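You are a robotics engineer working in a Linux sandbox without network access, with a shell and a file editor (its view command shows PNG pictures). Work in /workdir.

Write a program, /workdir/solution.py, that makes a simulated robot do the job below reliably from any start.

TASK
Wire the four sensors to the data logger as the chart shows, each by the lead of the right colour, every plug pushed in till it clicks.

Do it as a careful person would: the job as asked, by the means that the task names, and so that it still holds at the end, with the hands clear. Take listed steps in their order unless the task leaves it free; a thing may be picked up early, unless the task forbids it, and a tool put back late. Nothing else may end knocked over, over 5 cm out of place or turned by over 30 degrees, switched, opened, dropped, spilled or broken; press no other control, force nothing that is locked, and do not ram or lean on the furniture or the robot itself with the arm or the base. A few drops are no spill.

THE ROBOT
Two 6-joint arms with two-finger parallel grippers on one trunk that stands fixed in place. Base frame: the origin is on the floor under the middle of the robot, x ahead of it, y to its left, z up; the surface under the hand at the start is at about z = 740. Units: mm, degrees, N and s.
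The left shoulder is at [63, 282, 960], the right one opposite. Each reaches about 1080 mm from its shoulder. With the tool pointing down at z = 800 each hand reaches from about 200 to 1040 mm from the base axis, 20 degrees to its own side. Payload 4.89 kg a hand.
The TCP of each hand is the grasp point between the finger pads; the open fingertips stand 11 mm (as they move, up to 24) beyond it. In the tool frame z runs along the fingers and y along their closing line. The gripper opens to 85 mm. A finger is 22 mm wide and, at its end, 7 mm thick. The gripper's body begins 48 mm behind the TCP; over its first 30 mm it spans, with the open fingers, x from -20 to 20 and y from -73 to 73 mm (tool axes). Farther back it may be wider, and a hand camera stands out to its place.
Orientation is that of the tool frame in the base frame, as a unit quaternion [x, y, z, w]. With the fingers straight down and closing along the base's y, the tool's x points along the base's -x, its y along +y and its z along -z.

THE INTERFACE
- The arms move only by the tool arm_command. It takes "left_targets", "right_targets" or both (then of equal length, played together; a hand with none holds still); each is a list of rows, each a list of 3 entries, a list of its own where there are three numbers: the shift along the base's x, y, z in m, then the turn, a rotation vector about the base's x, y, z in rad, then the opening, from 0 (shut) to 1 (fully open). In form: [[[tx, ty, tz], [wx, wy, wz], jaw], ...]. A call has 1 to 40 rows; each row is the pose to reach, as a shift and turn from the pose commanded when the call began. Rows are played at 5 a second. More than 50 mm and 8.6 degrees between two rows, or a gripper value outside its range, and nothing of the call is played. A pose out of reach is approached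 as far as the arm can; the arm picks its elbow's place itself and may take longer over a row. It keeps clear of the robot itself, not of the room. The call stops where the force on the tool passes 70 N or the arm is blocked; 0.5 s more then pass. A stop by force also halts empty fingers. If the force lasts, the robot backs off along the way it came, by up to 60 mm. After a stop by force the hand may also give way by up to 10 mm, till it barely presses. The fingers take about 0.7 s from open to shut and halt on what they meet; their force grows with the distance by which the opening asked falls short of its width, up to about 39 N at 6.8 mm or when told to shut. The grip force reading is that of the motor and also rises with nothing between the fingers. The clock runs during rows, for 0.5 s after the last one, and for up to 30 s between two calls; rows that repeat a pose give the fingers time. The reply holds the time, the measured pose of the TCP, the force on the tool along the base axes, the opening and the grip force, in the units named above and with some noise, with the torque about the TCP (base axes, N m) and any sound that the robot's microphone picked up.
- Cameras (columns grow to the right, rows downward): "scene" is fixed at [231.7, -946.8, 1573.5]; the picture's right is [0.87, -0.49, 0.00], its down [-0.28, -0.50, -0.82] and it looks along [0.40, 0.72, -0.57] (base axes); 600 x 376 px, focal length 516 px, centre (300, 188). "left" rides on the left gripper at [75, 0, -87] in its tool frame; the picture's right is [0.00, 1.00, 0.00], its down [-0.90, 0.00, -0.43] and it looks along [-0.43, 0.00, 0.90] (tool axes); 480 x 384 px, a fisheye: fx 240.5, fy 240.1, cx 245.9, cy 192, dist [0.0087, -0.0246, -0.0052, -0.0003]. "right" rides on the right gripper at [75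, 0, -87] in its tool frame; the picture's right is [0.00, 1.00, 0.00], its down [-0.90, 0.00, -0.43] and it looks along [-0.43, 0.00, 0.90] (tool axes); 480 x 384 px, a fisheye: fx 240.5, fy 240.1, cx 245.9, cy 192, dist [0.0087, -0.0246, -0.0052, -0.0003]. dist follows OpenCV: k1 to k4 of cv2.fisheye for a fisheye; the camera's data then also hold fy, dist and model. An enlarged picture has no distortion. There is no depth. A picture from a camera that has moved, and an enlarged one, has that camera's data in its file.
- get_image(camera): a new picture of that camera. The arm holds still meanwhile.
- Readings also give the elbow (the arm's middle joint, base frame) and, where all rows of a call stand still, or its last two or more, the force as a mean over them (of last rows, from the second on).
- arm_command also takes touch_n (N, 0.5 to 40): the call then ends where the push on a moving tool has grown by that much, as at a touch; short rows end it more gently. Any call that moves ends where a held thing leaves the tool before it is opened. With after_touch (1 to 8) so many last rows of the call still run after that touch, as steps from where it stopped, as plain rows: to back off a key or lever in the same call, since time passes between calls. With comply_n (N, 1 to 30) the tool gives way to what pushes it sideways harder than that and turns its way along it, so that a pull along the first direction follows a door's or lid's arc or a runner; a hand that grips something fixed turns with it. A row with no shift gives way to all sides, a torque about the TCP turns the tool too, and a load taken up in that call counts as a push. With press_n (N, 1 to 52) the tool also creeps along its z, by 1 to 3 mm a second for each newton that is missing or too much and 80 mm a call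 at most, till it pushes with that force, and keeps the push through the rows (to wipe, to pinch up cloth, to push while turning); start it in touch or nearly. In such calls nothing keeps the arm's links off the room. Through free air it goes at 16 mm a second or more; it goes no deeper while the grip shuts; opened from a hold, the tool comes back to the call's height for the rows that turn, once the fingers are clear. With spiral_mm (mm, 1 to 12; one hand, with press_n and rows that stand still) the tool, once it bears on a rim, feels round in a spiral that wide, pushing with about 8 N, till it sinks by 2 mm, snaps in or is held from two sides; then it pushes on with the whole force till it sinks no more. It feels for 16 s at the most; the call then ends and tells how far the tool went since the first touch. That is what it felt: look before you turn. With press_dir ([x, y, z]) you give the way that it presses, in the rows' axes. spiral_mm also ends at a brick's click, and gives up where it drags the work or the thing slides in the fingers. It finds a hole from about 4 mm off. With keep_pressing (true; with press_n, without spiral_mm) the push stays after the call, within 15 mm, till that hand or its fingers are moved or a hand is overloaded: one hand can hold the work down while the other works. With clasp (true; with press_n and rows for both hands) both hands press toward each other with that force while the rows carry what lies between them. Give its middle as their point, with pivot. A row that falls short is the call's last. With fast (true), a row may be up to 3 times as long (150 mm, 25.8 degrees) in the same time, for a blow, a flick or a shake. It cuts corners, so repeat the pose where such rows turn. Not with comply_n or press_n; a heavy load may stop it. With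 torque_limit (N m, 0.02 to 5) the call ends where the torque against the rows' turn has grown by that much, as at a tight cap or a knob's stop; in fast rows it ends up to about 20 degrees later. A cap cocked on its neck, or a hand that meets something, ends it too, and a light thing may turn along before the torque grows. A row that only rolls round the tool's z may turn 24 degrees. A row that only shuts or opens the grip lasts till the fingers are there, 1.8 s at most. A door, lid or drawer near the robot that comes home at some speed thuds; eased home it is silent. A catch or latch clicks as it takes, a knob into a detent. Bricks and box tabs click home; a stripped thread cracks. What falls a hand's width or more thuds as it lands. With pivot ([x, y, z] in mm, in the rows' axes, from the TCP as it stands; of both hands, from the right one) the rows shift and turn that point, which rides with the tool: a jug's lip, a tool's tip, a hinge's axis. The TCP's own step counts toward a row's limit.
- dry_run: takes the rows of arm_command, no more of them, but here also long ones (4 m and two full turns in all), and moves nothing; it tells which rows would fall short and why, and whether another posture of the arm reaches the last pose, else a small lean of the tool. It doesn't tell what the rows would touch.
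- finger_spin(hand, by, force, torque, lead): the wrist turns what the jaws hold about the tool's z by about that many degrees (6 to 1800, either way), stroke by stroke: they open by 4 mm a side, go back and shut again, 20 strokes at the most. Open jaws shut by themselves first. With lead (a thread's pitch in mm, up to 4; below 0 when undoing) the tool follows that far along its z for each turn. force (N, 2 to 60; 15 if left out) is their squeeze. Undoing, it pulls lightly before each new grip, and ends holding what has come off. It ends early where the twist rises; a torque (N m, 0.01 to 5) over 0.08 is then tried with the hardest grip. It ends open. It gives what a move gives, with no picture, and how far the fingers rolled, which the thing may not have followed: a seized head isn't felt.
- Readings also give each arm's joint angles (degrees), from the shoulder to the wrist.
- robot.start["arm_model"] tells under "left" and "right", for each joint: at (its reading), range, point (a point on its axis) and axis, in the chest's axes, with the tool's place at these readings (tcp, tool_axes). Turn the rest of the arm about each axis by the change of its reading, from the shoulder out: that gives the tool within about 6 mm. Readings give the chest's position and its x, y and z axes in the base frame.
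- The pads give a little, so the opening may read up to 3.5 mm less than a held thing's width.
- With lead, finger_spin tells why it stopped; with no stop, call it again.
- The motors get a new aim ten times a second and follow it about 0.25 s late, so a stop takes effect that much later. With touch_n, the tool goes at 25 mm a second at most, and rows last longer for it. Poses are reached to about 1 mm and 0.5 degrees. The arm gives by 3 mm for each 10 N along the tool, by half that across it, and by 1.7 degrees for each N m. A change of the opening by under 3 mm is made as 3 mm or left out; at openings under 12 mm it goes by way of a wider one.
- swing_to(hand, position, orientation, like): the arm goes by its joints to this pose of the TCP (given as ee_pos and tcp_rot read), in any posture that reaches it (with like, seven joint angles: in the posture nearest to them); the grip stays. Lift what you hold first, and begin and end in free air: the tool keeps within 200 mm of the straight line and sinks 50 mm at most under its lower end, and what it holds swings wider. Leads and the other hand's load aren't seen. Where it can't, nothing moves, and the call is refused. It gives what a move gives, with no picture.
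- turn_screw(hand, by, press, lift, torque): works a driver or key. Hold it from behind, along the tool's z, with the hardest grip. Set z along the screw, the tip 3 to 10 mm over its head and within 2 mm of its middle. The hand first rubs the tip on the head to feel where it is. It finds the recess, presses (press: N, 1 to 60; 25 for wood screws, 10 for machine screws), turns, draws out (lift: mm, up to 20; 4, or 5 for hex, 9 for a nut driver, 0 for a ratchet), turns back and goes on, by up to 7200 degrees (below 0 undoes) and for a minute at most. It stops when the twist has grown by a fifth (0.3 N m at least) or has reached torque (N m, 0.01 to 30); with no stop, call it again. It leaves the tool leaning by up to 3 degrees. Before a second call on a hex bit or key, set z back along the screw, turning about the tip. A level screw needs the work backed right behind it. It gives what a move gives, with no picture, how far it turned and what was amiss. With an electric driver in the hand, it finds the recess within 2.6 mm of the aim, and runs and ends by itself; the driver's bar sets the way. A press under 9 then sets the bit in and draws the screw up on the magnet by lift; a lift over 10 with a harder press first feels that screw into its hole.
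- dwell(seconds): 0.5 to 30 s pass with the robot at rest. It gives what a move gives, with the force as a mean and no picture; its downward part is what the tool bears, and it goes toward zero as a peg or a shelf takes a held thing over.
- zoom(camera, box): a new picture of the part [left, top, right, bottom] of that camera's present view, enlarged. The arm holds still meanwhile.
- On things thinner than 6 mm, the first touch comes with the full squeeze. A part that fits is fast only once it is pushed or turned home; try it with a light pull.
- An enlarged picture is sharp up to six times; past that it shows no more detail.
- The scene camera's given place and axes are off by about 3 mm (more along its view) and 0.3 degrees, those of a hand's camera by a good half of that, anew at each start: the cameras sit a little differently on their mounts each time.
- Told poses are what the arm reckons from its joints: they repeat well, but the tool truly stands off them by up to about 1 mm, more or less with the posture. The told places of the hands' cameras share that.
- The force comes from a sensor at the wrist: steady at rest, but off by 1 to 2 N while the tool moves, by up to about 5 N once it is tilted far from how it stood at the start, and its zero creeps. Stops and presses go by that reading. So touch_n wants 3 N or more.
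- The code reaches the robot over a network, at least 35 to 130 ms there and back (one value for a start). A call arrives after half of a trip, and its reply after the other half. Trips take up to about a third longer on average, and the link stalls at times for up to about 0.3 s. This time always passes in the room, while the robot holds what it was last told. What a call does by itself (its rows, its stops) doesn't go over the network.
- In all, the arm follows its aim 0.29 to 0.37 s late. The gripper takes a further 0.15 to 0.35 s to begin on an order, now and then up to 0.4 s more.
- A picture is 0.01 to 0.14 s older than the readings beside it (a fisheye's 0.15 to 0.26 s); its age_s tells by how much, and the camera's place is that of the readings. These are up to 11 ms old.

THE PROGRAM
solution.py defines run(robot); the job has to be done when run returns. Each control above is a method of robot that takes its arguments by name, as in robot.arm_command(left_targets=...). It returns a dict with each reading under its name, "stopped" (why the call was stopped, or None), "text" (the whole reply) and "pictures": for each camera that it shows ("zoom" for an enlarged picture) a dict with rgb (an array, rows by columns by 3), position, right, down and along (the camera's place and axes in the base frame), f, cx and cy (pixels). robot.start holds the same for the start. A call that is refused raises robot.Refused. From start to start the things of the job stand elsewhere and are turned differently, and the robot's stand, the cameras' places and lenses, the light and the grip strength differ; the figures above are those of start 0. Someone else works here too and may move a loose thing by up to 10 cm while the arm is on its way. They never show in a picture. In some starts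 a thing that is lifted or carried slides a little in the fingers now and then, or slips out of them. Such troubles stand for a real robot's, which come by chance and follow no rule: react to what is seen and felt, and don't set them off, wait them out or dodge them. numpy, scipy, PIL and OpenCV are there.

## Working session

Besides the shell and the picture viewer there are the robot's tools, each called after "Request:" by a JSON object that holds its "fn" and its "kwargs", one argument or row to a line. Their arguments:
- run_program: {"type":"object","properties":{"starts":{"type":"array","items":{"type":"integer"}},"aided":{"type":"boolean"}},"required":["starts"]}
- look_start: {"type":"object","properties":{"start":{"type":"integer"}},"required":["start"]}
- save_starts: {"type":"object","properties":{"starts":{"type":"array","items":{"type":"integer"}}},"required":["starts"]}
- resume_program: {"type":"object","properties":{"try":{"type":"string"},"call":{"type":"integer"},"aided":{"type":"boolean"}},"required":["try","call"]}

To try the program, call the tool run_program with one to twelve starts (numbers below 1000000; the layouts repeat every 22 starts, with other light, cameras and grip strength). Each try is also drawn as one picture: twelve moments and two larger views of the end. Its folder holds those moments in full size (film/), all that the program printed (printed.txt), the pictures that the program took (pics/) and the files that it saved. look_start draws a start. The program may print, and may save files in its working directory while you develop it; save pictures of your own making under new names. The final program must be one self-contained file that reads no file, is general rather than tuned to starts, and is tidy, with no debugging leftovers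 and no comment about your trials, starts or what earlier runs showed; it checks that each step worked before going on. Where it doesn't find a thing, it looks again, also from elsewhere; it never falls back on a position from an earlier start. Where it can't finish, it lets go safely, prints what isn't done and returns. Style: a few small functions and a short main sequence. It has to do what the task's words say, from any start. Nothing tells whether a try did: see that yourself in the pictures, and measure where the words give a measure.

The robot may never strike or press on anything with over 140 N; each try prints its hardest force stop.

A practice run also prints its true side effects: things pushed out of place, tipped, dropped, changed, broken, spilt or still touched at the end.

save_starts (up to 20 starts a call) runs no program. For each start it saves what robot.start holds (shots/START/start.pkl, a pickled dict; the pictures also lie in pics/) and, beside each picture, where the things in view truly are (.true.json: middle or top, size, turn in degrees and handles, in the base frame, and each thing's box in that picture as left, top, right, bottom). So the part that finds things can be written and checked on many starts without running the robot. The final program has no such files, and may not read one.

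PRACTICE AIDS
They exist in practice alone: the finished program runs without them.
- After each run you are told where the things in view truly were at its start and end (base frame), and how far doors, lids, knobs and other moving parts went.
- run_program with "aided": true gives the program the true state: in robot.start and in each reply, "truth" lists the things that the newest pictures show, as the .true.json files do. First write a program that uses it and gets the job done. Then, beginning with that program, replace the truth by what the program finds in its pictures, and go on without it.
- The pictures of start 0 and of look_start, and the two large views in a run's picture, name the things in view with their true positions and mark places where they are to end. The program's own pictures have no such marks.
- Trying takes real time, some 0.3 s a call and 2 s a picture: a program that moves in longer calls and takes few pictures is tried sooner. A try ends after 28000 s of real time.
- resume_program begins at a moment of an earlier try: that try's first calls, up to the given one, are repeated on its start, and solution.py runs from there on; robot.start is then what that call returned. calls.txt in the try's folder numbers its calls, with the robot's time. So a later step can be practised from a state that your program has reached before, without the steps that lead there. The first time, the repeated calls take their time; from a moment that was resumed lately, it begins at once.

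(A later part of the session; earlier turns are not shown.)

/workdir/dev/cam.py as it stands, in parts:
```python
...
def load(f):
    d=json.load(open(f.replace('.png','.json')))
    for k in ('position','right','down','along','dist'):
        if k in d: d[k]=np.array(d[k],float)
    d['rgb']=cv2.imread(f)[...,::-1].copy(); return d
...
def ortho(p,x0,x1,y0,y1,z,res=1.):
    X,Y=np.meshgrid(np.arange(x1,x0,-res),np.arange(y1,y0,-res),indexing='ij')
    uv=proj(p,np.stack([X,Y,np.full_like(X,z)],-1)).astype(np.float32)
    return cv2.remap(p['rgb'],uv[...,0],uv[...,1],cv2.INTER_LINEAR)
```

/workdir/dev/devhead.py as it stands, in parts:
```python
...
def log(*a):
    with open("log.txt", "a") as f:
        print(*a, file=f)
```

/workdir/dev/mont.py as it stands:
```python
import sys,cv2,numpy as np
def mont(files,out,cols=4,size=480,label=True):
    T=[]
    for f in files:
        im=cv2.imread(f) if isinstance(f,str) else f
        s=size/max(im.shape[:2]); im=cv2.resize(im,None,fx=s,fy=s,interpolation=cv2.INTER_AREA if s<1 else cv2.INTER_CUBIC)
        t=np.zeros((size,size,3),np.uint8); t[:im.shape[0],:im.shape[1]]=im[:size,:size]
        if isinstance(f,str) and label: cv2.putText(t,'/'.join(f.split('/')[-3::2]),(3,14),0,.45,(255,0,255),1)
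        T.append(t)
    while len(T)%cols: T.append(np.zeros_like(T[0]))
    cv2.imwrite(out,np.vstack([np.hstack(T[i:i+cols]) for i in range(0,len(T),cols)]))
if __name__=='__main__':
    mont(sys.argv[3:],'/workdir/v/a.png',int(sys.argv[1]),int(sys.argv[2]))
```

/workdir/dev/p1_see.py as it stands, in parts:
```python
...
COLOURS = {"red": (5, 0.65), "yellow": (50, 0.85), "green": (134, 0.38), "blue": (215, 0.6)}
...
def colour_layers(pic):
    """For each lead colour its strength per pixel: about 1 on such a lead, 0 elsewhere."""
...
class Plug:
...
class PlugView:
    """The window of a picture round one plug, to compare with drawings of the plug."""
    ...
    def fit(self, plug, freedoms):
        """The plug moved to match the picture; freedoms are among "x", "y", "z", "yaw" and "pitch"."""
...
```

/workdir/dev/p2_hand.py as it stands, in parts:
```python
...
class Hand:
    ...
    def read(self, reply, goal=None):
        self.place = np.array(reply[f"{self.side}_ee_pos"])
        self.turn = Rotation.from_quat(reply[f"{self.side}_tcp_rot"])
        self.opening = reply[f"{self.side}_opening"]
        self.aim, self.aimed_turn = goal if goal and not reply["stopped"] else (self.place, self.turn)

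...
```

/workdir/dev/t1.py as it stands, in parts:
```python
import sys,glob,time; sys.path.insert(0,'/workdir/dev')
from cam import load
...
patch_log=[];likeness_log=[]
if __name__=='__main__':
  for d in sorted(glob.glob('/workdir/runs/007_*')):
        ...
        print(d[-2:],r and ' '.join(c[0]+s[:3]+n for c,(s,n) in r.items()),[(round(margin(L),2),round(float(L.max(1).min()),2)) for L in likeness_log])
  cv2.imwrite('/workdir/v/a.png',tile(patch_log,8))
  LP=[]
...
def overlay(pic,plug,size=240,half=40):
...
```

Request:
{"fn": "run_program", "kwargs": {
  "starts": [0,1,2,3]
}}

```text
start 0: the program ran to its end; ended at 278 s after 207 calls; force stops 0; side effects: none; picture: runs/009_start0/film.png
truly, at the start (base frame, mm): green lead middle [574.0, 156.0, 742.0]; green plug middle [684.0, 269.0, 747.0], turned -67.0 degrees; green plug middle [717.0, 149.0, 747.0], turned -63.0 degrees; red lead middle [617.0, 45.0, 745.0]; red plug middle [761.0, 75.0, 747.0], turned -101.0 degrees; red plug middle [743.0, -31.0, 747.0], turned -98.0 degrees; yellow lead middle [664.0, -41.0, 743.0]; yellow plug middle [817.0, -23.0, 747.0], turned -111.0 degrees; yellow plug middle [767.0, -154.0, 747.0], turned -110.0 degrees; blue lead middle [623.0, -273.0, 743.0]; blue plug middle [768.0, -223.0, 747.0], turned -98.0 degrees; blue plug middle [748.0, -362.0, 747.0], turned -98.0 degrees
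truly, at the end (base frame, mm): green lead middle [748.0, 158.0, 758.0]; green plug middle [869.0, 300.0, 780.0], turned -90.0 degrees; green plug middle [868.0, 20.0, 781.0], turned -91.0 degrees; red lead middle [791.0, 25.0, 768.0]; red plug middle [886.0, 104.0, 758.0], turned -12.0 degrees; red plug middle [869.0, 60.0, 780.0], turned -90.0 degrees; yellow lead middle [735.0, -123.0, 757.0]; yellow plug middle [869.0, -60.0, 780.0], turned -90.0 degrees; yellow plug middle [869.0, -180.0, 780.0], turned -90.0 degrees; blue lead middle [747.0, -160.0, 762.0]; blue plug middle [869.0, -20.0, 780.0], turned -90.0 degrees; blue plug middle [869.0, -300.0, 780.0], turned -90.0 degrees; wiring chart middle [1132.0, -15.0, 873.0], turned -82.0 degrees
no loose plug was found
the plug is not in the fingers
not done: {}

start 1: the program ran to its end; ended at 259 s after 186 calls; force stops 0; side effects: none; picture: runs/009_start1/film.png
truly, at the start (base frame, mm): green lead middle [635.0, 199.0, 743.0]; green plug middle [765.0, 282.0, 747.0], turned -84.0 degrees; green plug middle [778.0, 142.0, 747.0], turned -84.0 degrees; red lead middle [578.0, -83.0, 744.0]; red plug middle [721.0, -20.0, 747.0], turned -92.0 degrees; red plug middle [709.0, -160.0, 747.0], turned -95.0 degrees; yellow lead middle [600.0, -183.0, 744.0]; yellow plug middle [733.0, -115.0, 747.0], turned -87.0 degrees; yellow plug middle [742.0, -254.0, 747.0], turned -95.0 degrees; blue lead middle [622.0, -234.0, 743.0]; blue plug middle [784.0, -212.0, 747.0], turned -110.0 degrees; blue plug middle [718.0, -338.0, 747.0], turned -102.0 degrees
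truly, at the end (base frame, mm): green lead middle [697.0, 61.0, 761.0]; green plug middle [819.0, 200.0, 780.0], turned -90.0 degrees; green plug middle [819.0, -80.0, 779.0], turned -90.0 degrees; red lead middle [684.0, 23.0, 757.0]; red plug middle [819.0, 80.0, 780.0], turned -90.0 degrees; red plug middle [819.0, -40.0, 780.0], turned -90.0 degrees; yellow lead middle [684.0, -218.0, 758.0]; yellow plug middle [819.0, -160.0, 780.0], turned -90.0 degrees; yellow plug middle [819.0, -280.0, 780.0], turned -90.0 degrees; blue lead middle [697.0, -261.0, 759.0]; blue plug middle [819.0, -120.0, 780.0], turned -90.0 degrees; blue plug middle [819.0, -400.0, 780.0], turned -90.0 degrees; wiring chart middle [1092.0, 10.0, 873.0], turned -74.0 degrees
not done: {}

start 2: the program ran to its end; ended at 248 s after 186 calls; force stops 0; side effects: none; picture: runs/009_start2/film.png
truly, at the start (base frame, mm): green lead middle [592.0, 157.0, 743.0]; green plug middle [710.0, 226.0, 747.0], turned -76.0 degrees; green plug middle [744.0, 90.0, 747.0], turned -76.0 degrees; red lead middle [512.0, 47.0, 744.0]; red plug middle [664.0, 72.0, 747.0], turned -108.0 degrees; red plug middle [620.0, -62.0, 747.0], turned -108.0 degrees; yellow lead middle [554.0, -69.0, 743.0]; yellow plug middle [700.0, -22.0, 747.0], turned -99.0 degrees; yellow plug middle [678.0, -160.0, 747.0], turned -99.0 degrees; blue lead middle [533.0, -338.0, 743.0]; blue plug middle [641.0, -229.0, 747.0], turned -72.0 degrees; blue plug middle [685.0, -362.0, 747.0], turned -72.0 degrees
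truly, at the end (base frame, mm): green lead middle [651.0, 176.0, 758.0]; green plug middle [769.0, 300.0, 780.0], turned -90.0 degrees; green plug middle [769.0, 20.0, 780.0], turned -90.0 degrees; red lead middle [634.0, 124.0, 759.0]; red plug middle [769.0, 180.0, 780.0], turned -90.0 degrees; red plug middle [769.0, 60.0, 780.0], turned -90.0 degrees; yellow lead middle [635.0, -124.0, 757.0]; yellow plug middle [769.0, -60.0, 780.0], turned -90.0 degrees; yellow plug middle [769.0, -180.0, 780.0], turned -90.0 degrees; blue lead middle [647.0, -158.0, 761.0]; blue plug middle [769.0, -20.0, 780.0], turned -90.0 degrees; blue plug middle [769.0, -300.0, 780.0], turned -90.0 degrees; wiring chart middle [1068.0, -10.0, 873.0], turned -71.0 degrees
not done: {}

start 3: the program ran to its end; ended at 441 s after 277 calls; force stops 0; side effects: none; picture: runs/009_start3/film.png
truly, at the start (base frame, mm): green lead middle [580.0, 276.0, 743.0]; green plug middle [686.0, 388.0, 747.0], turned -70.0 degrees; green plug middle [733.0, 256.0, 747.0], turned -70.0 degrees; red lead middle [619.0, 99.0, 743.0]; red plug middle [730.0, 203.0, 747.0], turned -74.0 degrees; red plug middle [772.0, 69.0, 747.0], turned -75.0 degrees; yellow lead middle [628.0, 81.0, 744.0]; yellow plug middle [783.0, 136.0, 747.0], turned -92.0 degrees; yellow plug middle [744.0, -4.0, 747.0], turned -95.0 degrees; blue lead middle [637.0, -192.0, 743.0]; blue plug middle [790.0, -177.0, 747.0], turned -111.0 degrees; blue plug middle [738.0, -307.0, 747.0], turned -111.0 degrees
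truly, at the end (base frame, mm): green lead middle [697.0, 211.0, 762.0]; green plug middle [819.0, 350.0, 780.0], turned -90.0 degrees; green plug middle [819.0, 70.0, 780.0], turned -90.0 degrees; red lead middle [684.0, 160.0, 757.0]; red plug middle [819.0, 230.0, 780.0], turned -90.0 degrees; red plug middle [819.0, 110.0, 779.0], turned -90.0 degrees; yellow lead middle [684.0, -66.0, 757.0]; yellow plug middle [819.0, -10.0, 780.0], turned -90.0 degrees; yellow plug middle [819.0, -130.0, 780.0], turned -90.0 degrees; blue lead middle [697.0, -111.0, 762.0]; blue plug middle [819.0, 30.0, 780.0], turned -90.0 degrees; blue plug middle [819.0, -250.0, 780.0], turned -90.0 degrees; wiring chart middle [1086.0, 32.0, 873.0], turned -86.0 degrees
the plug did not click
the plug did not click
the plug did not click
stopped in row 5 (left hand): the held thing left the tool; the commanded pose is now the measured one
not done: {}
```

```bash
cd /workdir; grep -v "^  [lr] \|^both\|   seen" runs/009_start0/log.txt | cut -c1-200; echo; tail -42 runs/009_start0/log.txt | cut -c1-200
```

```text
{'green': ('GPS', '2'), 'red': ('LEAN', '1'), 'yellow': ('LAMBDA', '4'), 'blue': ('BEACON', '3')} {'2': array([880.8,  17. , 780. ]), '1': array([878.8,  54.8, 780. ]), '3': array([880.8, -22.5, 780. 
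JOB green [682.8 268.6 747. ] GPS
   close [682.6 268.3 747. ] 23 0.82 0
   touch -0.6
   in hand [681.4 268.1 747. ] [-1.2 -0.2  0. ] [22.6 -2.8] 0.74
   in hand [831.4 298.5 781.5] [-0.4  0.   0. ] [ 0.3 -2.6] 0.73
   ring [881.  299.8 780. ] [3.5 1.4 0. ] 0.61
   short 1.7 True
JOB yellow [ 765.9 -156.   747. ] LAMBDA
   close [ 765.2 -155.6  747. ] -20 0.85 0
   touch 0.5
   in hand [ 764.8 -156.6  747. ] [-0.3 -1.   0. ] [-20.1   0.7] 0.84
   in hand [ 834.7 -181.6  779.6] [ 0.3 -0.2  0. ] [-1.1  0.4] 0.83
   ring [ 882.2 -181.4  780. ] [ 2.5 -0.2  0. ] 0.86
   short 1.0 True
JOB blue [ 746.8 -362.4  747. ] BEACON
   close [ 746.6 -363.   747. ] -8 0.84 0
   touch 0.2
   in hand [ 745.9 -364.2  747. ] [-0.6 -1.2  0. ] [-8.5 -1.2] 0.74
   in hand [ 833.7 -299.4  780.5] [-0.9 -0.3  0. ] [-0.8 -2.9] 0.69
   ring [ 882.5 -301.2  780. ] [ 3.2 -1.8  0. ] 0.81
   short 2.8 True
JOB red [766.7  69.6 747. ] LEAN
   close [766.2  70.1 747. ] -26 0.85 0
   touch -0.9
   in hand [766.2  69.8 747. ] [ 0.  -0.3  0. ] [-25.2   0.1] 0.71
   in hand [832.4 180.8 779.9] [-0.2  0.2  0. ] [ 0.2 -0. ] 0.83
   ring [880.5 180.5 780. ] [ 3.  -0.2  0. ] 0.81
   short 0.7 True
JOB red [742.7 -33.1 747. ] 1
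   close [741.5 -29.4 747. ] -23 0.85 0
   touch -1.0
   in hand [741.6 -28.8 747. ] [0.2 0.6 0. ] [-22.6  -0.4] 0.75
   in hand [834.3  55.3 780. ] [0.2 0.3 0. ] [-0.2 -0. ] 0.85
   ring [880.5  61.2 780. ] [1.8 6.4 0. ] 0.34
   short 0.3 True
JOB yellow [819.  -23.5 747. ] 4
   close [819.2 -23.1 747. ] -4 0.85 0
   touch 0.6
   in hand [819.1 -23.1 747. ] [-0.1 -0.   0. ] [-3.2  0.4] 0.84
   in hand [833.9 -62.8 779.6] [ 0.3 -0.   0. ] [-0.3  0.3] 0.84
   ring [881.5 -61.4 780. ] [3.  1.8 0. ] 0.45
   short 0.2 True
JOB blue [ 767.1 -223.6  747. ] 3
   close [ 767.2 -223.8  747. ] -11 0.85 0
   touch 0.3
   in hand [ 766.8 -224.4  747. ] [-0.5 -0.7  0. ] [-12.3  -0.2] 0.79
   in hand [835.5 -22.4 780.2] [-0.3  0.5  0. ] [-0.6 -0.9] 0.8
   ring [881.8 -21.3 780. ] [1.  1.2 0. ] 0.42
   short 1.4 True
MISHAP no loose plug was found
JOB green [834.9 185.9 747. ] 2
   close [836.  186.6 747. ] -3 0.64 164
   touch -0.7
   in hand [834.5 185.7 747. ] [-1.5 -0.8  0. ] [-3.4 -8.7] 0.58
MISHAP the plug is not in the fingers
JOB green [780. 189. 747.] 2
   close [780.1 189.7 747. ] 7 0.81 140
   touch -0.8
   in hand [780.4 190.5 747. ] [0.2 0.9 0. ] [ 5.7 -1.9] 0.67
   in hand [835.3  17.  780.9] [-0.3 -0.1  0. ] [-1.6 -2.9] 0.64
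   ring [880.2  21.  780. ] [-0.5  4.   0. ] -0.04
   short 9.7 False
   short -1.2 True

  r 222.6 [ 579.5 -430.  1000.6] F [ 1.  -0.4 -0.1] open 84.8  
  l 224.3 [826.3 184.9 821. ] F [-0.4 -0.3  0. ] open 24.0  
   close [836.  186.6 747. ] -3 0.64 164
  l 225.6 [827.  186.8 784.6] F [ 0.3 -0.5  0.4] open 24.0  
  l 229.0 [827.1 186.5 764.5] F [-0.8 -0.8  1.3] open 24.0 {'touch_n': 5} stopped in row 14 (left hand): the force on the tool changed by as much as was asked; the commanded pose now l
   touch -0.7
  l 230.1 [827.3 186.6 765.5] F [-0.4 -0.7  0.6] open 24.0  
  l 231.7 [827.3 186.4 765.5] F [-0.5 -1.4  0.4] open 14.0  
   in hand [834.5 185.7 747. ] [-1.5 -0.8  0. ] [-3.4 -8.7] 0.58
MISHAP the plug is not in the fingers
  l 233.8 [769.9 187.3 820.7] F [ 3.8 -0.8 -2.1] open 14.0  
  l 237.4 [770.2 186.8 766.4] F [ 0.7 -0.7  0.8] open 14.0 {'touch_n': 5} 
  l 238.9 [769.5 187.2 766.5] F [-0.4 -0.4  0.6] open 23.6  
  l 240.2 [769.6 187.  851.8] F [-0.7 -0.3 -0.1] open 23.6  
both 242.1 [649.4 127.4 979.9] [ 649.6 -252.7  979.9] 
   seen green [780. 189. 747.] 6 0.53 97
JOB green [780. 189. 747.] 2
  r 244.3 [ 579.7 -429.6 1000.6] F [ 0.2 -0.7 -0.6] open 84.8  
  l 246.2 [772.  188.6 821.3] F [-0.6 -0.1  0.1] open 24.4  
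   close [780.1 189.7 747. ] 7 0.81 140
  l 247.5 [772.1 189.6 784.6] F [-0.2 -0.1  1.1] open 24.4  
  l 250.8 [771.8 189.3 764.4] F [-0.4 -0.7  1. ] open 24.4 {'touch_n': 5} stopped in row 13 (left hand): the force on the tool changed by as much as was asked; the commanded pose now l
   touch -0.8
  l 251.8 [771.9 189.3 765.5] F [-0.4 -0.3  0.5] open 24.4  
  l 253.3 [772.1 189.3 765.6] F [ 0.1 -0.5  0.7] open 14.0  
   in hand [780.4 190.5 747. ] [0.2 0.9 0. ] [ 5.7 -1.9] 0.67
  l 255.0 [772.9 189.4 821. ] F [ 3.1 -0.6 -2.4] open 14.0  
  l 257.8 [827.4  16.7 822.5] F [-0.6 -0.1 -0.2] open 14.0   heard: pop
  l 259.1 [827.4  16.9 799.6] F [-0.6 -0.3  0.6] open 14.0  
   in hand [835.3  17.  780.9] [-0.3 -0.1  0. ] [-1.6 -2.9] 0.64
   ring [880.2  21.  780. ] [-0.5  4.   0. ] -0.04
  l 260.4 [841.1  17.4 799.9] F [-0.7  0.   0.3] open 14.0  
  l 262.9 [849.7  17.6 800.4] F [-1.4 -0.1 -0.2] open 14.0 {'touch_n': 20} stopped in row 10 (left hand): the force on the tool changed by as much as was asked; the commanded pose now l
   short 9.7 False
  l 263.9 [848.3  17.2 800.1] F [-0.7 -0.4  0.2] open 14.0  
  l 270.0 [860.6  19.2 801.7] F [-4.2  0.5  1.8] open 14.0 {'press_n': 28, 'spiral_mm': 6, 'press_dir': [1, 0, 0]} stopped in row 2 (left hand): it sank and bears again, or is held from two sides; the
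   short -1.2 True
  l 271.0 [860.9  19.  802.1] F [-19.7   2.9   3.2] open 14.0  
  l 272.1 [860.6  19.1 801.7] F [-6.9  0.8  2.1] open 14.0  
  l 274.0 [860.5  19.2 801.6] F [-0.5 -0.2 -0.1] open 23.6  
  l 275.3 [854.3  19.3 851.7] F [ 0.  -0.3 -0.1] open 23.6  
both 277.8 [789.4 187.6 929.5] [ 789.5 -192.4  930.4] 
```

View /workdir/runs/009_start0/film.png

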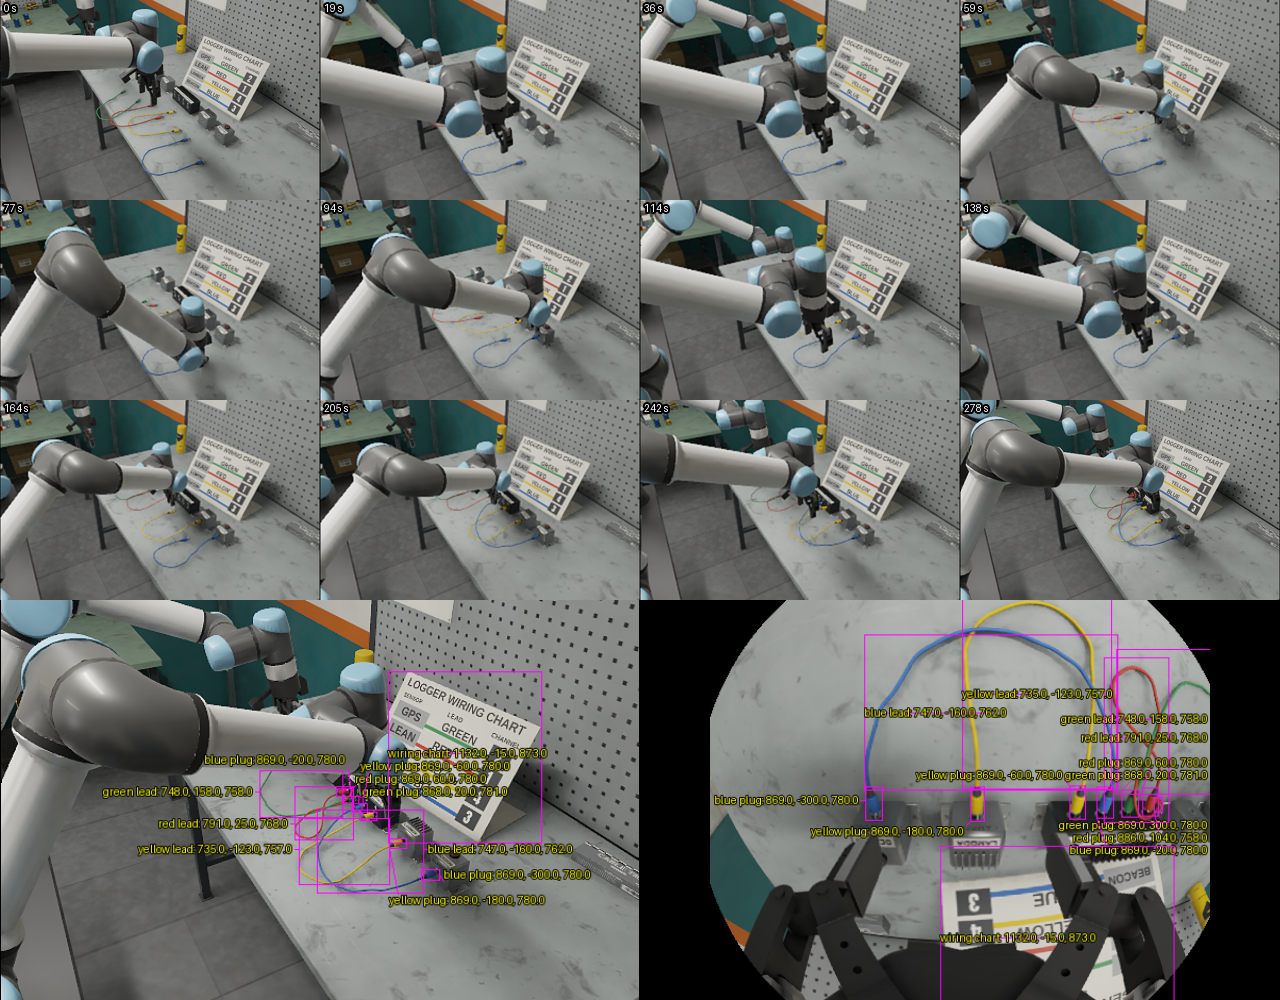

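```bash
cd /workdir && cat > dev/maps.py <<'E'
import sys,glob; sys.path.insert(0,'/workdir/dev')
from cam import *
import re
def maps(d,res=2.):
    L=sorted(glob.glob(d+'/pics/*_left.png'))[1:]; T=[]
    txt=open(d+'/log.txt').read(); 
    A=np.array([[float(v) for v in m] for m in re.findall(r"array\(\[\s*([-\d.]+)\s*,\s*([-\d.]+)\s*,\s*780",txt)[:8]]); fx,yc=np.median(A,0)
    for f in L:
        n=int(f.split('/')[-1][:3]); g=f'{d}/pics/{n+1:03d}_right.png'
        if not glob.glob(g): continue
        a=ortho(load(f),fx-360,fx+60,yc,yc+400,747,res); b=ortho(load(g),fx-360,fx+60,yc-400,yc,747,res)
        im=np.hstack([a,b])[...,::-1].copy(); cv2.putText(im,f'{d.split("/")[-1]} {n}',(3,205),0,.4,(255,0,255),1); T.append(im[:210,:400])
    return T
if __name__=='__main__':
    T=sum((maps(d) for d in sys.argv[1:]),[])
    while len(T)%4:T.append(T[0]*0)
    cv2.imwrite('/workdir/v/a.png',np.vstack([np.hstack(T[i:i+4]) for i in range(0,len(T),4)]))
E
python3 dev/maps.py runs/009_start0 runs/009_start3;  grep -v "^  [lr] \|^both\|   seen" runs/009_start3/log.txt | cut -c1-200
```

```text
{'green': ('GPS', '2'), 'red': ('LEAN', '1'), 'yellow': ('LAMBDA', '4'), 'blue': ('BEACON', '3')} {'3': array([829.8,  26.8, 780. ]), '1': array([831.1, 110.6, 780. ]), '2': array([831.9,  71.3, 780. 
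JOB green [685.3 383.9 747. ] GPS
   close [685.  385.8 747. ] 19 0.83 0
   touch 0.3
   in hand [683.5 384.6 747. ] [-1.5 -1.2  0. ] [19.2 -3.5] 0.73
   in hand [786.4 343.3 781.3] [1.3 0.1 0. ] [ 0.3 -3.4] 0.72
   ring [829.9 349.3 780. ] [-0.5  6.   0. ] -0.06
   short 8.2 False
   short 3.4 False
MISHAP the plug did not click
JOB green [736.5 344.9 747. ] GPS
   close [736.3 346.3 747. ] -4 0.83 0
   touch 0.5
   in hand [734.2 346.3 747. ] [-2.1  0.1  0. ] [-3.9 -3.2] 0.72
   in hand [785.3 343.1 781. ] [ 0.2 -0.2  0. ] [-0.  -3.6] 0.73
   ring [829.6 349.1 780. ] [-0.8  5.8  0. ] -0.08
   short 8.6 False
   short 5.6 False
MISHAP the plug did not click
JOB blue [ 736.7 -306.1  747. ] BEACON
   close [ 738.4 -305.5  747. ] -22 0.85 0
   touch 0.0
   in hand [ 739.1 -303.9  747. ] [0.7 1.7 0. ] [-21.6   0.1] 0.82
   in hand [ 785.4 -248.2  780.3] [-0.4 -0.4  0. ] [-0.6 -1.4] 0.75
   ring [ 832.3 -248.7  780. ] [ 1.8 -1.   0. ] 0.82
   short 0.8 True
JOB yellow [741.8  -4.  747. ] LAMBDA
   close [743.3  -3.4 747. ] -5 0.86 0
   touch -0.2
   in hand [743.9  -0.9 747. ] [0.5 2.5 0. ] [-4.8  0.3] 0.84
   in hand [ 784.7 -130.3  780.1] [-0.4 -0.3  0. ] [-0.4 -0.9] 0.83
   ring [ 832.5 -128.8  780. ] [2.2 0.8 0. ] 0.83
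   short 1.0 True
JOB yellow [781.6 133.3 747. ] 4
   close [784.2 135.3 747. ] 23 0.84 0
   touch -0.2
   in hand [782.7 135.3 747. ] [-1.5 -0.   0. ] [22.9 -1.6] 0.72
   in hand [786.5  -6.5 780.7] [0.4 0.2 0. ] [ 0.4 -0.2] 0.84
   ring [832.1  -8.4 780. ] [ 0.8 -2.2  0. ] 0.26
   short 0.5 True
JOB red [768.8  68.9 747. ] 1
   close [771.3  67.3 747. ] 15 0.83 0
   touch 0.5
   in hand [769.7  66.1 747. ] [-1.5 -1.3  0. ] [15.3 -2.1] 0.83
   in hand [786.1 110.5 780.3] [0.2 0.2 0. ] [1.1 0.3] 0.82
   ring [829.1 109.2 780. ] [-2.  -1.4  0. ] 0.25
   short -0.7 True
JOB green [731.4 339.4 747. ] GPS
   close [733.7 343.  747. ] -8 0.82 0
   touch 0.4
   in hand [731.7 342.5 747. ] [-2.  -0.4  0. ] [-8.1 -3.3] 0.71
   in hand [785.8 342.5 781.9] [0.4 0.  0. ] [ 0.4 -4.2] 0.74
   ring [830.6 348.7 780. ] [0.2 5.4 0. ] -0.22
   short 8.3 False
   short 5.0 False
MISHAP the plug did not click
JOB green [730.9 342.3 747. ] GPS
   close [731.7 345.4 747. ] -10 0.83 0
   touch 0.4
   in hand [729.9 344.8 747. ] [-1.8 -0.5  0. ] [-9.5 -4. ] 0.69
   in hand [784.4 342.4 781.7] [-0.6 -0.2  0. ] [ 0.4 -3.2] 0.72
   ring [828.9 348.9 780. ] [-1.5  5.6  0. ] 0.01
   short -0.8 True
JOB green [732.8 252.1 747. ] 2
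   close [733.2 252.7 747. ] 9 0.83 0
   touch 0.6
   in hand [732.1 251.7 747. ] [-1.1 -1.   0. ] [ 8.9 -3. ] 0.76
   in hand [787.5  71.2 781.5] [ 0.6 -0.2  0. ] [-0.4 -3.3] 0.79
   ring [830.1  69.3 780. ] [-1.8 -2.   0. ] 0.29
   short -0.3 True
JOB red [728.8 201.6 747. ] LEAN
   close [729.  201.2 747. ] 13 0.84 0
   touch 0.5
   in hand [727.8 201.  747. ] [-1.2 -0.2  0. ] [12.7 -2.7] 0.81
MISHAP stopped in row 5 (left hand): the held thing left the tool; the commanded pose is now the measured one
JOB red [797.4 224.4 747. ] LEAN
   close [797.9 223.6 747. ] 6 0.83 0
   touch 0.4
   in hand [796.9 223.3 747. ] [-1.1 -0.3  0. ] [ 6.4 -2.1] 0.81
   in hand [785.5 227.5 780.6] [0.1 0.4 0. ] [ 0.3 -2.3] 0.81
   ring [829.6 229.1 780. ] [-1.   1.8  0. ] 0.64
   short -0.8 True
JOB blue [ 788.7 -175.7  747. ] 3
   close [ 790.1 -175.5  747. ] -23 0.84 0
   touch -0.2
   in hand [ 792.  -172.9  747. ] [1.9 2.7 0. ] [-23.   -0.2] 0.83
   in hand [784.9  26.7 780.8] [-0.  -0.2  0. ] [-0.1 -1.2] 0.8
   ring [832.   31.1 780. ] [2.2 4.2 0. ] 0.06
   short 0.3 True
```

View /workdir/v/a.png

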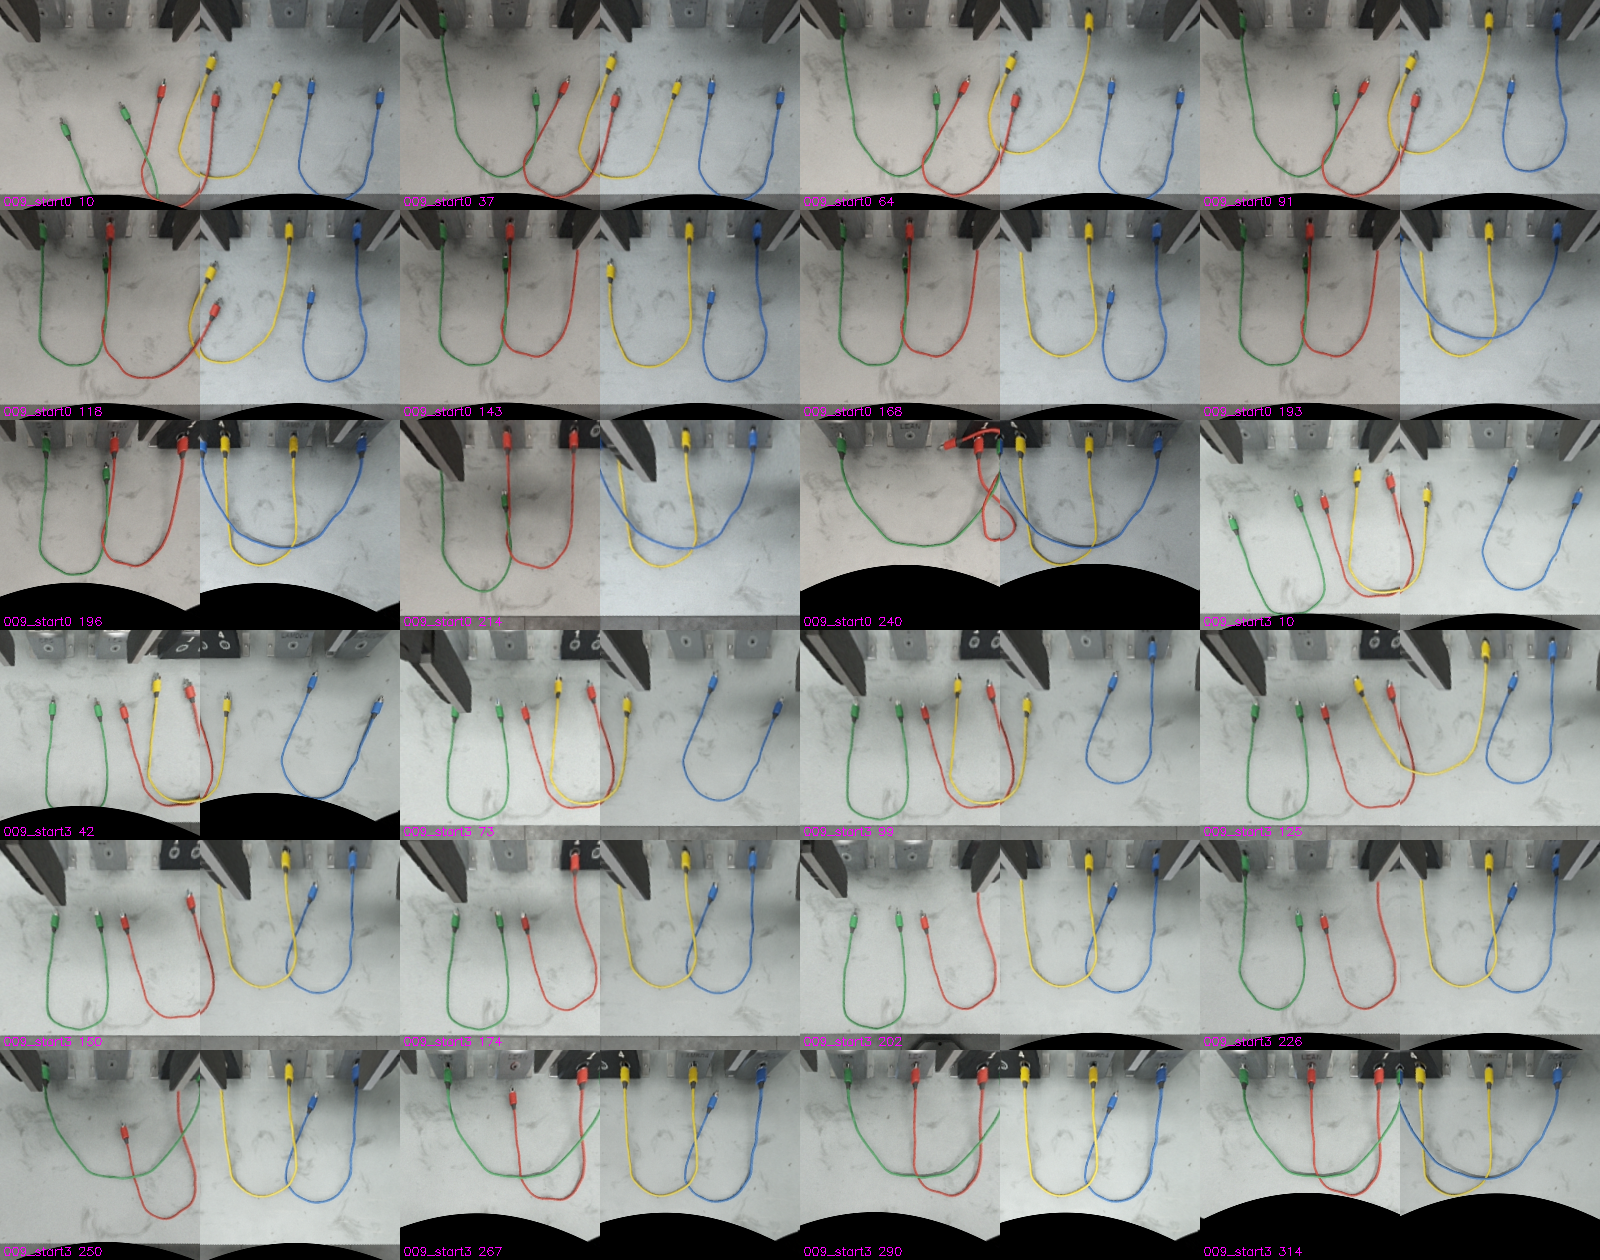

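```bash
cd /workdir && sed -n 3,75p runs/009_start3/log.txt | cut -c1-330; python3 dev/mont.py 5 320 $(ls runs/009_start3/pics/*zoom.png | tail -n +6 | head -20)
```

```text
{'green': ('GPS', '2'), 'red': ('LEAN', '1'), 'yellow': ('LAMBDA', '4'), 'blue': ('BEACON', '3')} {'3': array([829.8,  26.8, 780. ]), '1': array([831.1, 110.6, 780. ]), '2': array([831.9,  71.3, 780. ]), '4': array([831.4,  -6.2, 780. ]), 'LEAN': array([830.6, 227.3, 780. ]), 'BEACON': array([ 830.5, -247.7,  780. ]), 'LAMBDA': 
both 8.1 [665.5 238.8 950.1] [ 665.8 -141.   950.4] 
   seen red [728.6 201.6 747. ] 15 0.74 0
   seen green [731.5 254.2 747. ] 20 0.72 0
   seen green [685.3 383.9 747. ] 20 0.74 0
   seen blue [ 787.8 -176.   747. ] -21 0.67 0
   seen yellow [742.7  -4.5 747. ] -5 0.72 0
   seen yellow [781.7 135.3 747. ] -2 0.7 0
   seen blue [ 737.  -305.6  747. ] -21 0.71 0
   seen red [770.2  69.9 747. ] 15 0.69 1
JOB green [685.3 383.9 747. ] GPS
  r 12.2 [ 530.4 -429.5 1000.1] F [ 0.  -0.3 -0.2] open 85.3  
  l 14.2 [677.3 381.2 821.5] F [ 0.1 -0.5  0.4] open 24.3  
   close [685.  385.8 747. ] 19 0.83 0
  l 15.6 [676.9 383.2 785. ] F [ 0.  -0.9  0.7] open 24.3  
  l 18.8 [676.9 383.  765.5] F [ 0.1 -0.6  0.9] open 24.3 {'touch_n': 5} stopped in row 13 (left hand): the force on the tool changed by as much as was asked; the commanded pose now l
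   touch 0.3
  l 19.9 [677.  383.  766.5] F [ 0.4 -0.4  0.4] open 24.3  
  l 21.7 [677.1 383.  766.6] F [ 0.2 -0.3  0.2] open 14.0  
   in hand [683.5 384.6 747. ] [-1.5 -1.2  0. ] [19.2 -3.5] 0.73
  l 23.4 [677.  382.9 821.8] F [ 0.1 -0.4  0. ] open 14.0  
  l 25.6 [778.9 343.8 822.5] F [-0.4 -0.3  0. ] open 14.0  
  l 26.9 [778.5 343.7 800.9] F [ 0.  -0.7  0.1] open 14.0  
   in hand [786.4 343.3 781.3] [1.3 0.1 0. ] [ 0.3 -3.4] 0.72
   ring [829.9 349.3 780. ] [-0.5  6.   0. ] -0.06
  l 28.3 [791.  343.5 801.1] F [-0.1 -0.6 -0.3] open 14.0  
  l 31.0 [800.8 342.6 800.3] F [-4.  -1.7  1.3] open 14.0 {'touch_n': 20} stopped in row 11 (left hand): the force on the tool changed by as much as was asked; the commanded pose now l
   short 8.2 False
  l 32.1 [799.8 343.4 801.6] F [-1.7 -2.  -0.2] open 14.0  
  l 49.5 [805.6 348.8 804.8] F [-8.5  2.9 -0.1] open 14.0 {'press_n': 28, 'spiral_mm': 6, 'press_dir': [1, 0, 0]}  the left tool went since the first touch: [5.8, 5.5, 3.4]
   short 3.4 False
  l 51.6 [782.8 347.2 805.6] F [ 0.5 -0.3 -0.5] open 14.0 {'touch_n': 20} 
MISHAP the plug did not click
  l 53.2 [729.8 347.5 827.7] F [ 0.3 -0.2 -0.5] open 14.0  
  l 56.9 [729.6 347.4 771.7] F [ 0.1 -0.2  0.1] open 14.0 {'touch_n': 5} 
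  l 58.5 [729.5 347.3 771.5] F [ 0.  -0.2  0. ] open 23.5  
  l 59.8 [729.6 347.7 857.4] F [ 0.2 -0.4 -0.6] open 23.5  
both 62.6 [729.3 303.8 935. ] [720.  -80.4 930.4] 
   seen green [736.5 344.9 747. ] -3 0.78 0
   seen green [733.2 254.3 747. ] 13 0.78 0
   seen yellow [743.6  -4.1 747. ] -5 0.77 0
   seen red [730.  202.7 747. ] 16 0.76 0
   seen blue [ 788.7 -175.7  747. ] -22 0.74 0
   seen red [771.1  69.1 747. ] 15 0.73 0
   seen yellow [782.2 136.3 747. ] -2 0.72 0
   seen blue [ 738.  -305.1  747. ] -22 0.72 0
JOB green [736.5 344.9 747. ] GPS
  r 66.6 [ 529.9 -430.  1000.3] F [ 0.2 -0.2  0.4] open 85.3  
  l 68.2 [728.3 345.6 822.5] F [ 0.3 -0.6  0.5] open 24.0  
   close [736.3 346.3 747. ] -4 0.83 0
  l 69.6 [727.7 346.7 785.7] F [ 0.2 -0.3  0.6] open 24.0  
  l 72.9 [728.3 347.  765.7] F [-0.1 -0.4  1.4] open 24.0 {'touch_n': 5} stopped in row 14 (left hand): the force on the tool changed by as much as was asked; the commanded pose now l
   touch 0.5
  l 74.1 [728.  347.1 766.5] F [ 0.  -0.3  0.4] open 24.0  
  l 75.9 [728.1 347.1 766.6] F [ 0.  -0.2  0.3] open 14.0  
   in hand [734.2 346.3 747. ] [-2.1  0.1  0. ] [-3.9 -3.2] 0.72
  l 77.6 [727.9 346.9 822. ] F [ 0.4 -0.3 -0.5] open 14.0  
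  l 79.1 [779.1 343.6 821.9] F [-0.3 -0.5  0.1] open 14.0  
  l 80.5 [779.  343.7 800.6] F [ 0.  -0.5  0.5] open 14.0  
   in hand [785.3 343.1 781. ] [ 0.2 -0.2  0. ] [-0.  -3.6] 0.73
   ring [829.6 349.1 780. ] [-0.8  5.8  0. ] -0.08
  l 81.8 [791.5 343.7 800.9] F [ 0.2 -0.2  0.1] open 14.0  
  l 84.6 [802.  342.6 800.3] F [-2.  -1.9 -0.2] open 14.0 {'touch_n': 20} stopped in row 11 (left hand): the force on the tool changed by as much as was asked; the commanded pose now l
   short 8.6 False
  l 85.7 [800.7 343.6 800.8] F [-0.8 -0.9 -0.3] open 14.0  
  l 103.1 [805.  343.2 809.2] F [-6.4 -5.   1.3] open 14.0 {'press_n': 28, 'spiral_mm': 6, 'press_dir': [1, 0, 0]}  the left tool went since the first touch: [4.1, -0.2, 8.1]
   short 5.6 False
  l 105.2 [782.6 345.  808.9] F [ 0.1 -0.6  0.2] open 13.5 {'touch_n': 20} 
MISHAP the plug did not click
  l 106.8 [727.6 345.3 831. ] F [-0.2  0.2 -0.2] open 14.0  
  l 110.5 [728.  345.3 774.8] F [ 0.2 -0.8  0.4] open 14.0 {'touch_n': 5} 
  l 112.1 [728.  345.3 774.8] F [ 0.2 -0.5  0.5] open 23.5  
  l 113.5 [727.5 344.7 860.9] F [ 0.3 -0.9 -0.3] open 23.5  
```

View /workdir/v/a.png

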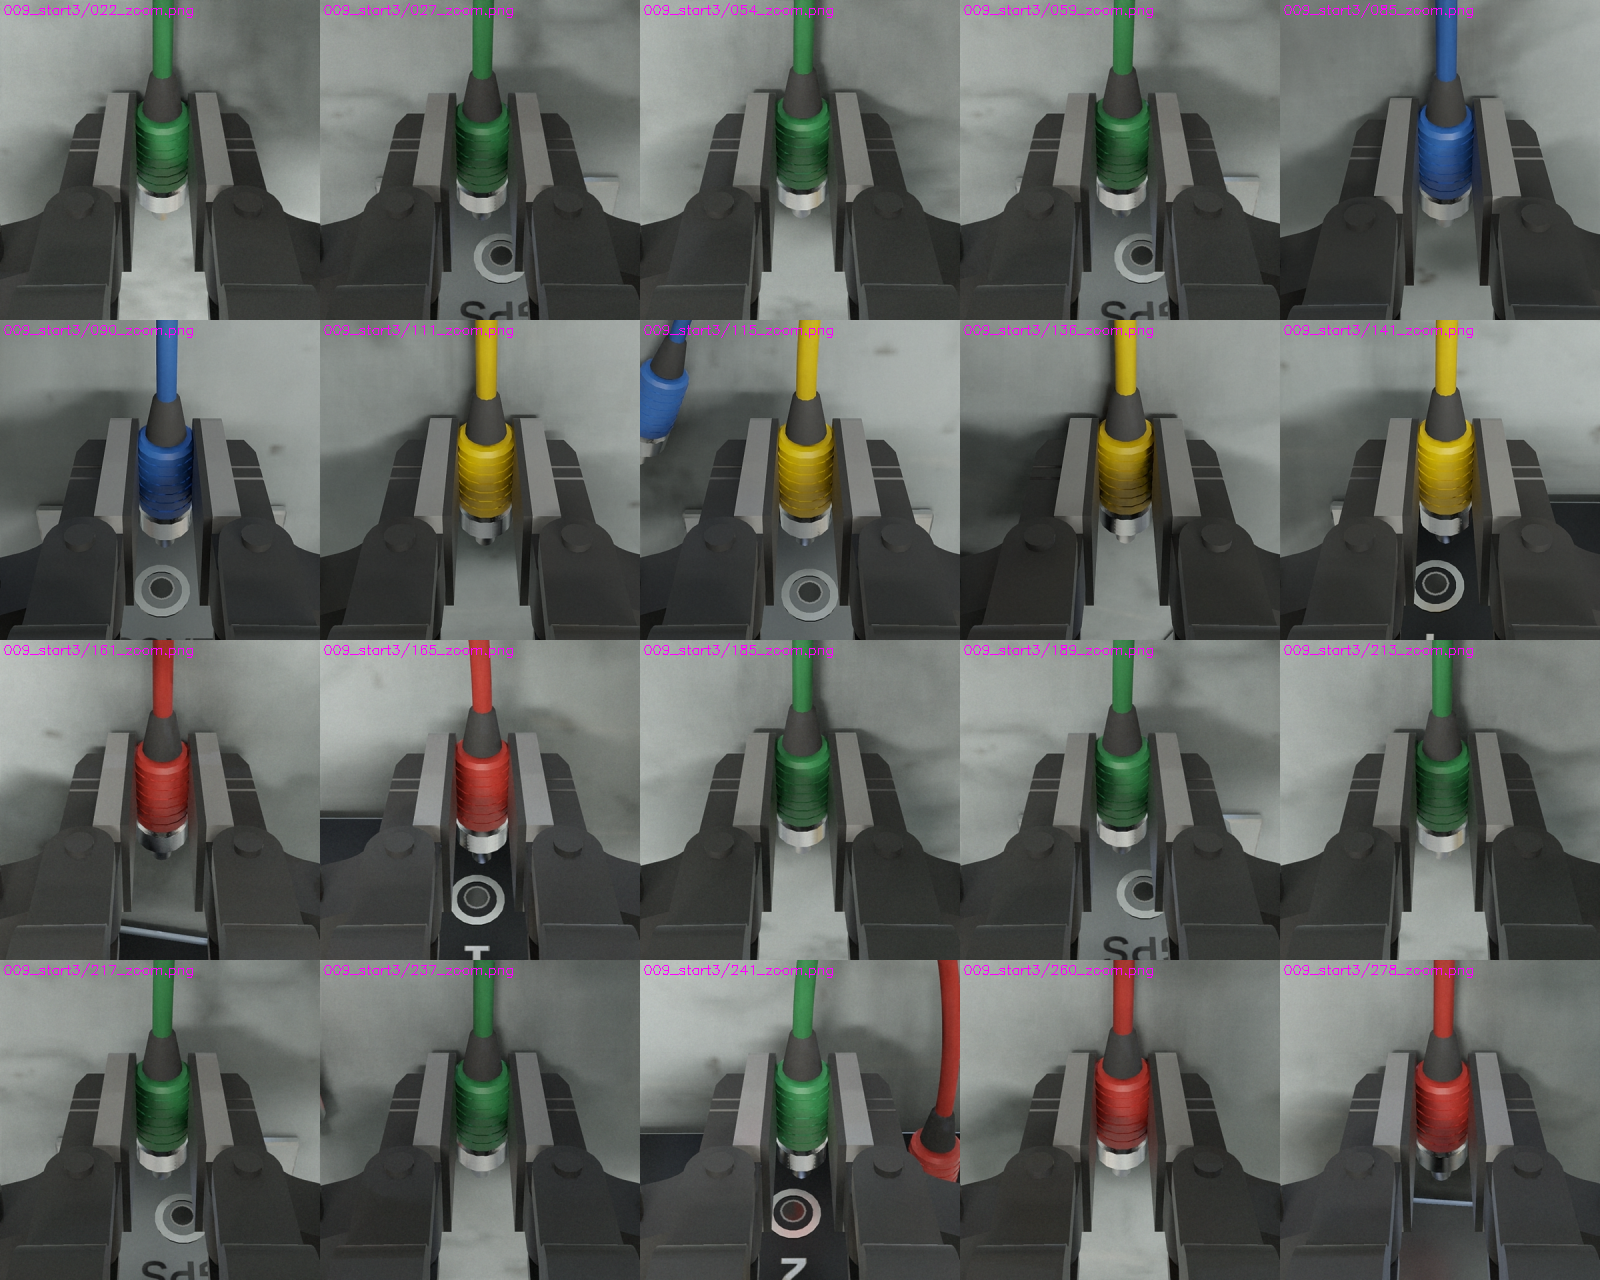

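```bash
cd /workdir/dev && cat > t5.py <<'E'
from t1 import *
import re
from scipy.spatial.transform import Rotation
def norm(layer,k,floor):
    return layer/np.maximum(cv2.dilate(cv2.GaussianBlur(layer,(0,0),2),np.ones((k,k))),floor)
def cases():
  for d in sorted(glob.glob('/workdir/runs/009_*')):
    L=open(d+'/log.txt').read().split('\n'); J=[];col=None
    for l in L:
        if l.startswith('JOB'): col=l.split()[1]; first=True
        if l.startswith('   in hand'):
            v=[float(x) for x in re.findall(r'-?\d+\.?\d*',l)]; J.append((col,first,v)); first=False
    Z_=sorted(glob.glob(d+'/pics/*zoom.png'))[-len(J):]
    for f,j in zip(Z_,J): yield (f,*j)
if __name__=='__main__':
  C=[(load(f),col,first,v) for f,col,first,v in cases()]
  for name,fn in (('raw',lambda l:l),('15,.3',lambda l:norm(l,15,.3)),('25,.4',lambda l:norm(l,25,.4)),('15,.45',lambda l:norm(l,15,.45)),('9,.35',lambda l:norm(l,9,.35))):
    P={c:[] for c in COLOURS};D=[];S=[];T=[];D2=[]
    for p,col,first,v in C:
        R=np.array([p['right'],p['down'],p['along']])
        lay=colour_layers(p); lay[col]=fn(lay[col])
        if first: g=Plug(col,np.array(v[:3]),np.radians(v[6]))
        else:
            a=R.T@ax; g=Plug(col,p['position']+R.T@rel,np.arctan2(a[1],a[0]),np.arcsin(a[2]))
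        vw=PlugView(p,lay,g); q=vw.fit(g,('x','y','yaw','pitch')); q2=vw.fit(q,('x','y','z','yaw','pitch')); S.append(q.score)
        if first: rel=R@(q.place-p['position']); ax=R@q.axis; P[col].append(np.degrees(q.pitch)); r2=R@(q2.place-p['position'])
        else: D.append([*(q.place-g.place)[:2],np.degrees(q.pitch-g.pitch)]); D2.append(q2.place-p['position']-R.T@r2)
        T.append(overlay(p,q,200))
    print(name,{c:(round(np.mean(v),1),round(np.std(v),1)) for c,v in P.items()},'diff',np.std(D,0),np.abs(D).max(0),'free',np.std(D2,0),np.percentile(S,[0,10,50]))
E
python3 t5.py 2>&1 | sed 's/np.float64//g'
```

```text
raw {'red': ((-0.7), (1.2)), 'yellow': ((0.5), (1.0)), 'green': ((-2.5), (2.2)), 'blue': ((-0.6), (1.1))} diff [0.36 0.16 1.19] [1.23 0.38 3.39] free [2.05 0.19 1.95] [0.57 0.71 0.82]
15,.3 {'red': ((0.2), (1.4)), 'yellow': ((1.4), (0.4)), 'green': ((-1.0), (2.2)), 'blue': ((1.0), (0.3))} diff [0.12 0.16 0.59] [0.53 0.35 2.2 ] free [1.39 0.17 1.2 ] [0.67 0.73 0.79]
25,.4 {'red': ((0.0), (1.4)), 'yellow': ((1.2), (0.4)), 'green': ((-1.2), (2.0)), 'blue': ((0.9), (0.3))} diff [0.1  0.16 0.7 ] [0.39 0.48 2.73] free [0.98 0.16 0.87] [0.66 0.77 0.81]
15,.45 {'red': ((0.1), (1.3)), 'yellow': ((1.4), (0.4)), 'green': ((-1.1), (2.2)), 'blue': ((1.0), (0.3))} diff [0.11 0.15 0.62] [0.45 0.48 2.1 ] free [1.35 0.15 1.14] [0.67 0.78 0.81]
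9,.35 {'red': ((0.2), (1.3)), 'yellow': ((1.4), (0.5)), 'green': ((-1.0), (2.2)), 'blue': ((1.1), (0.2))} diff [0.1  0.19 0.58] [0.44 0.49 2.29] free [1.79 0.19 1.5 ] [0.68 0.74 0.79]
```

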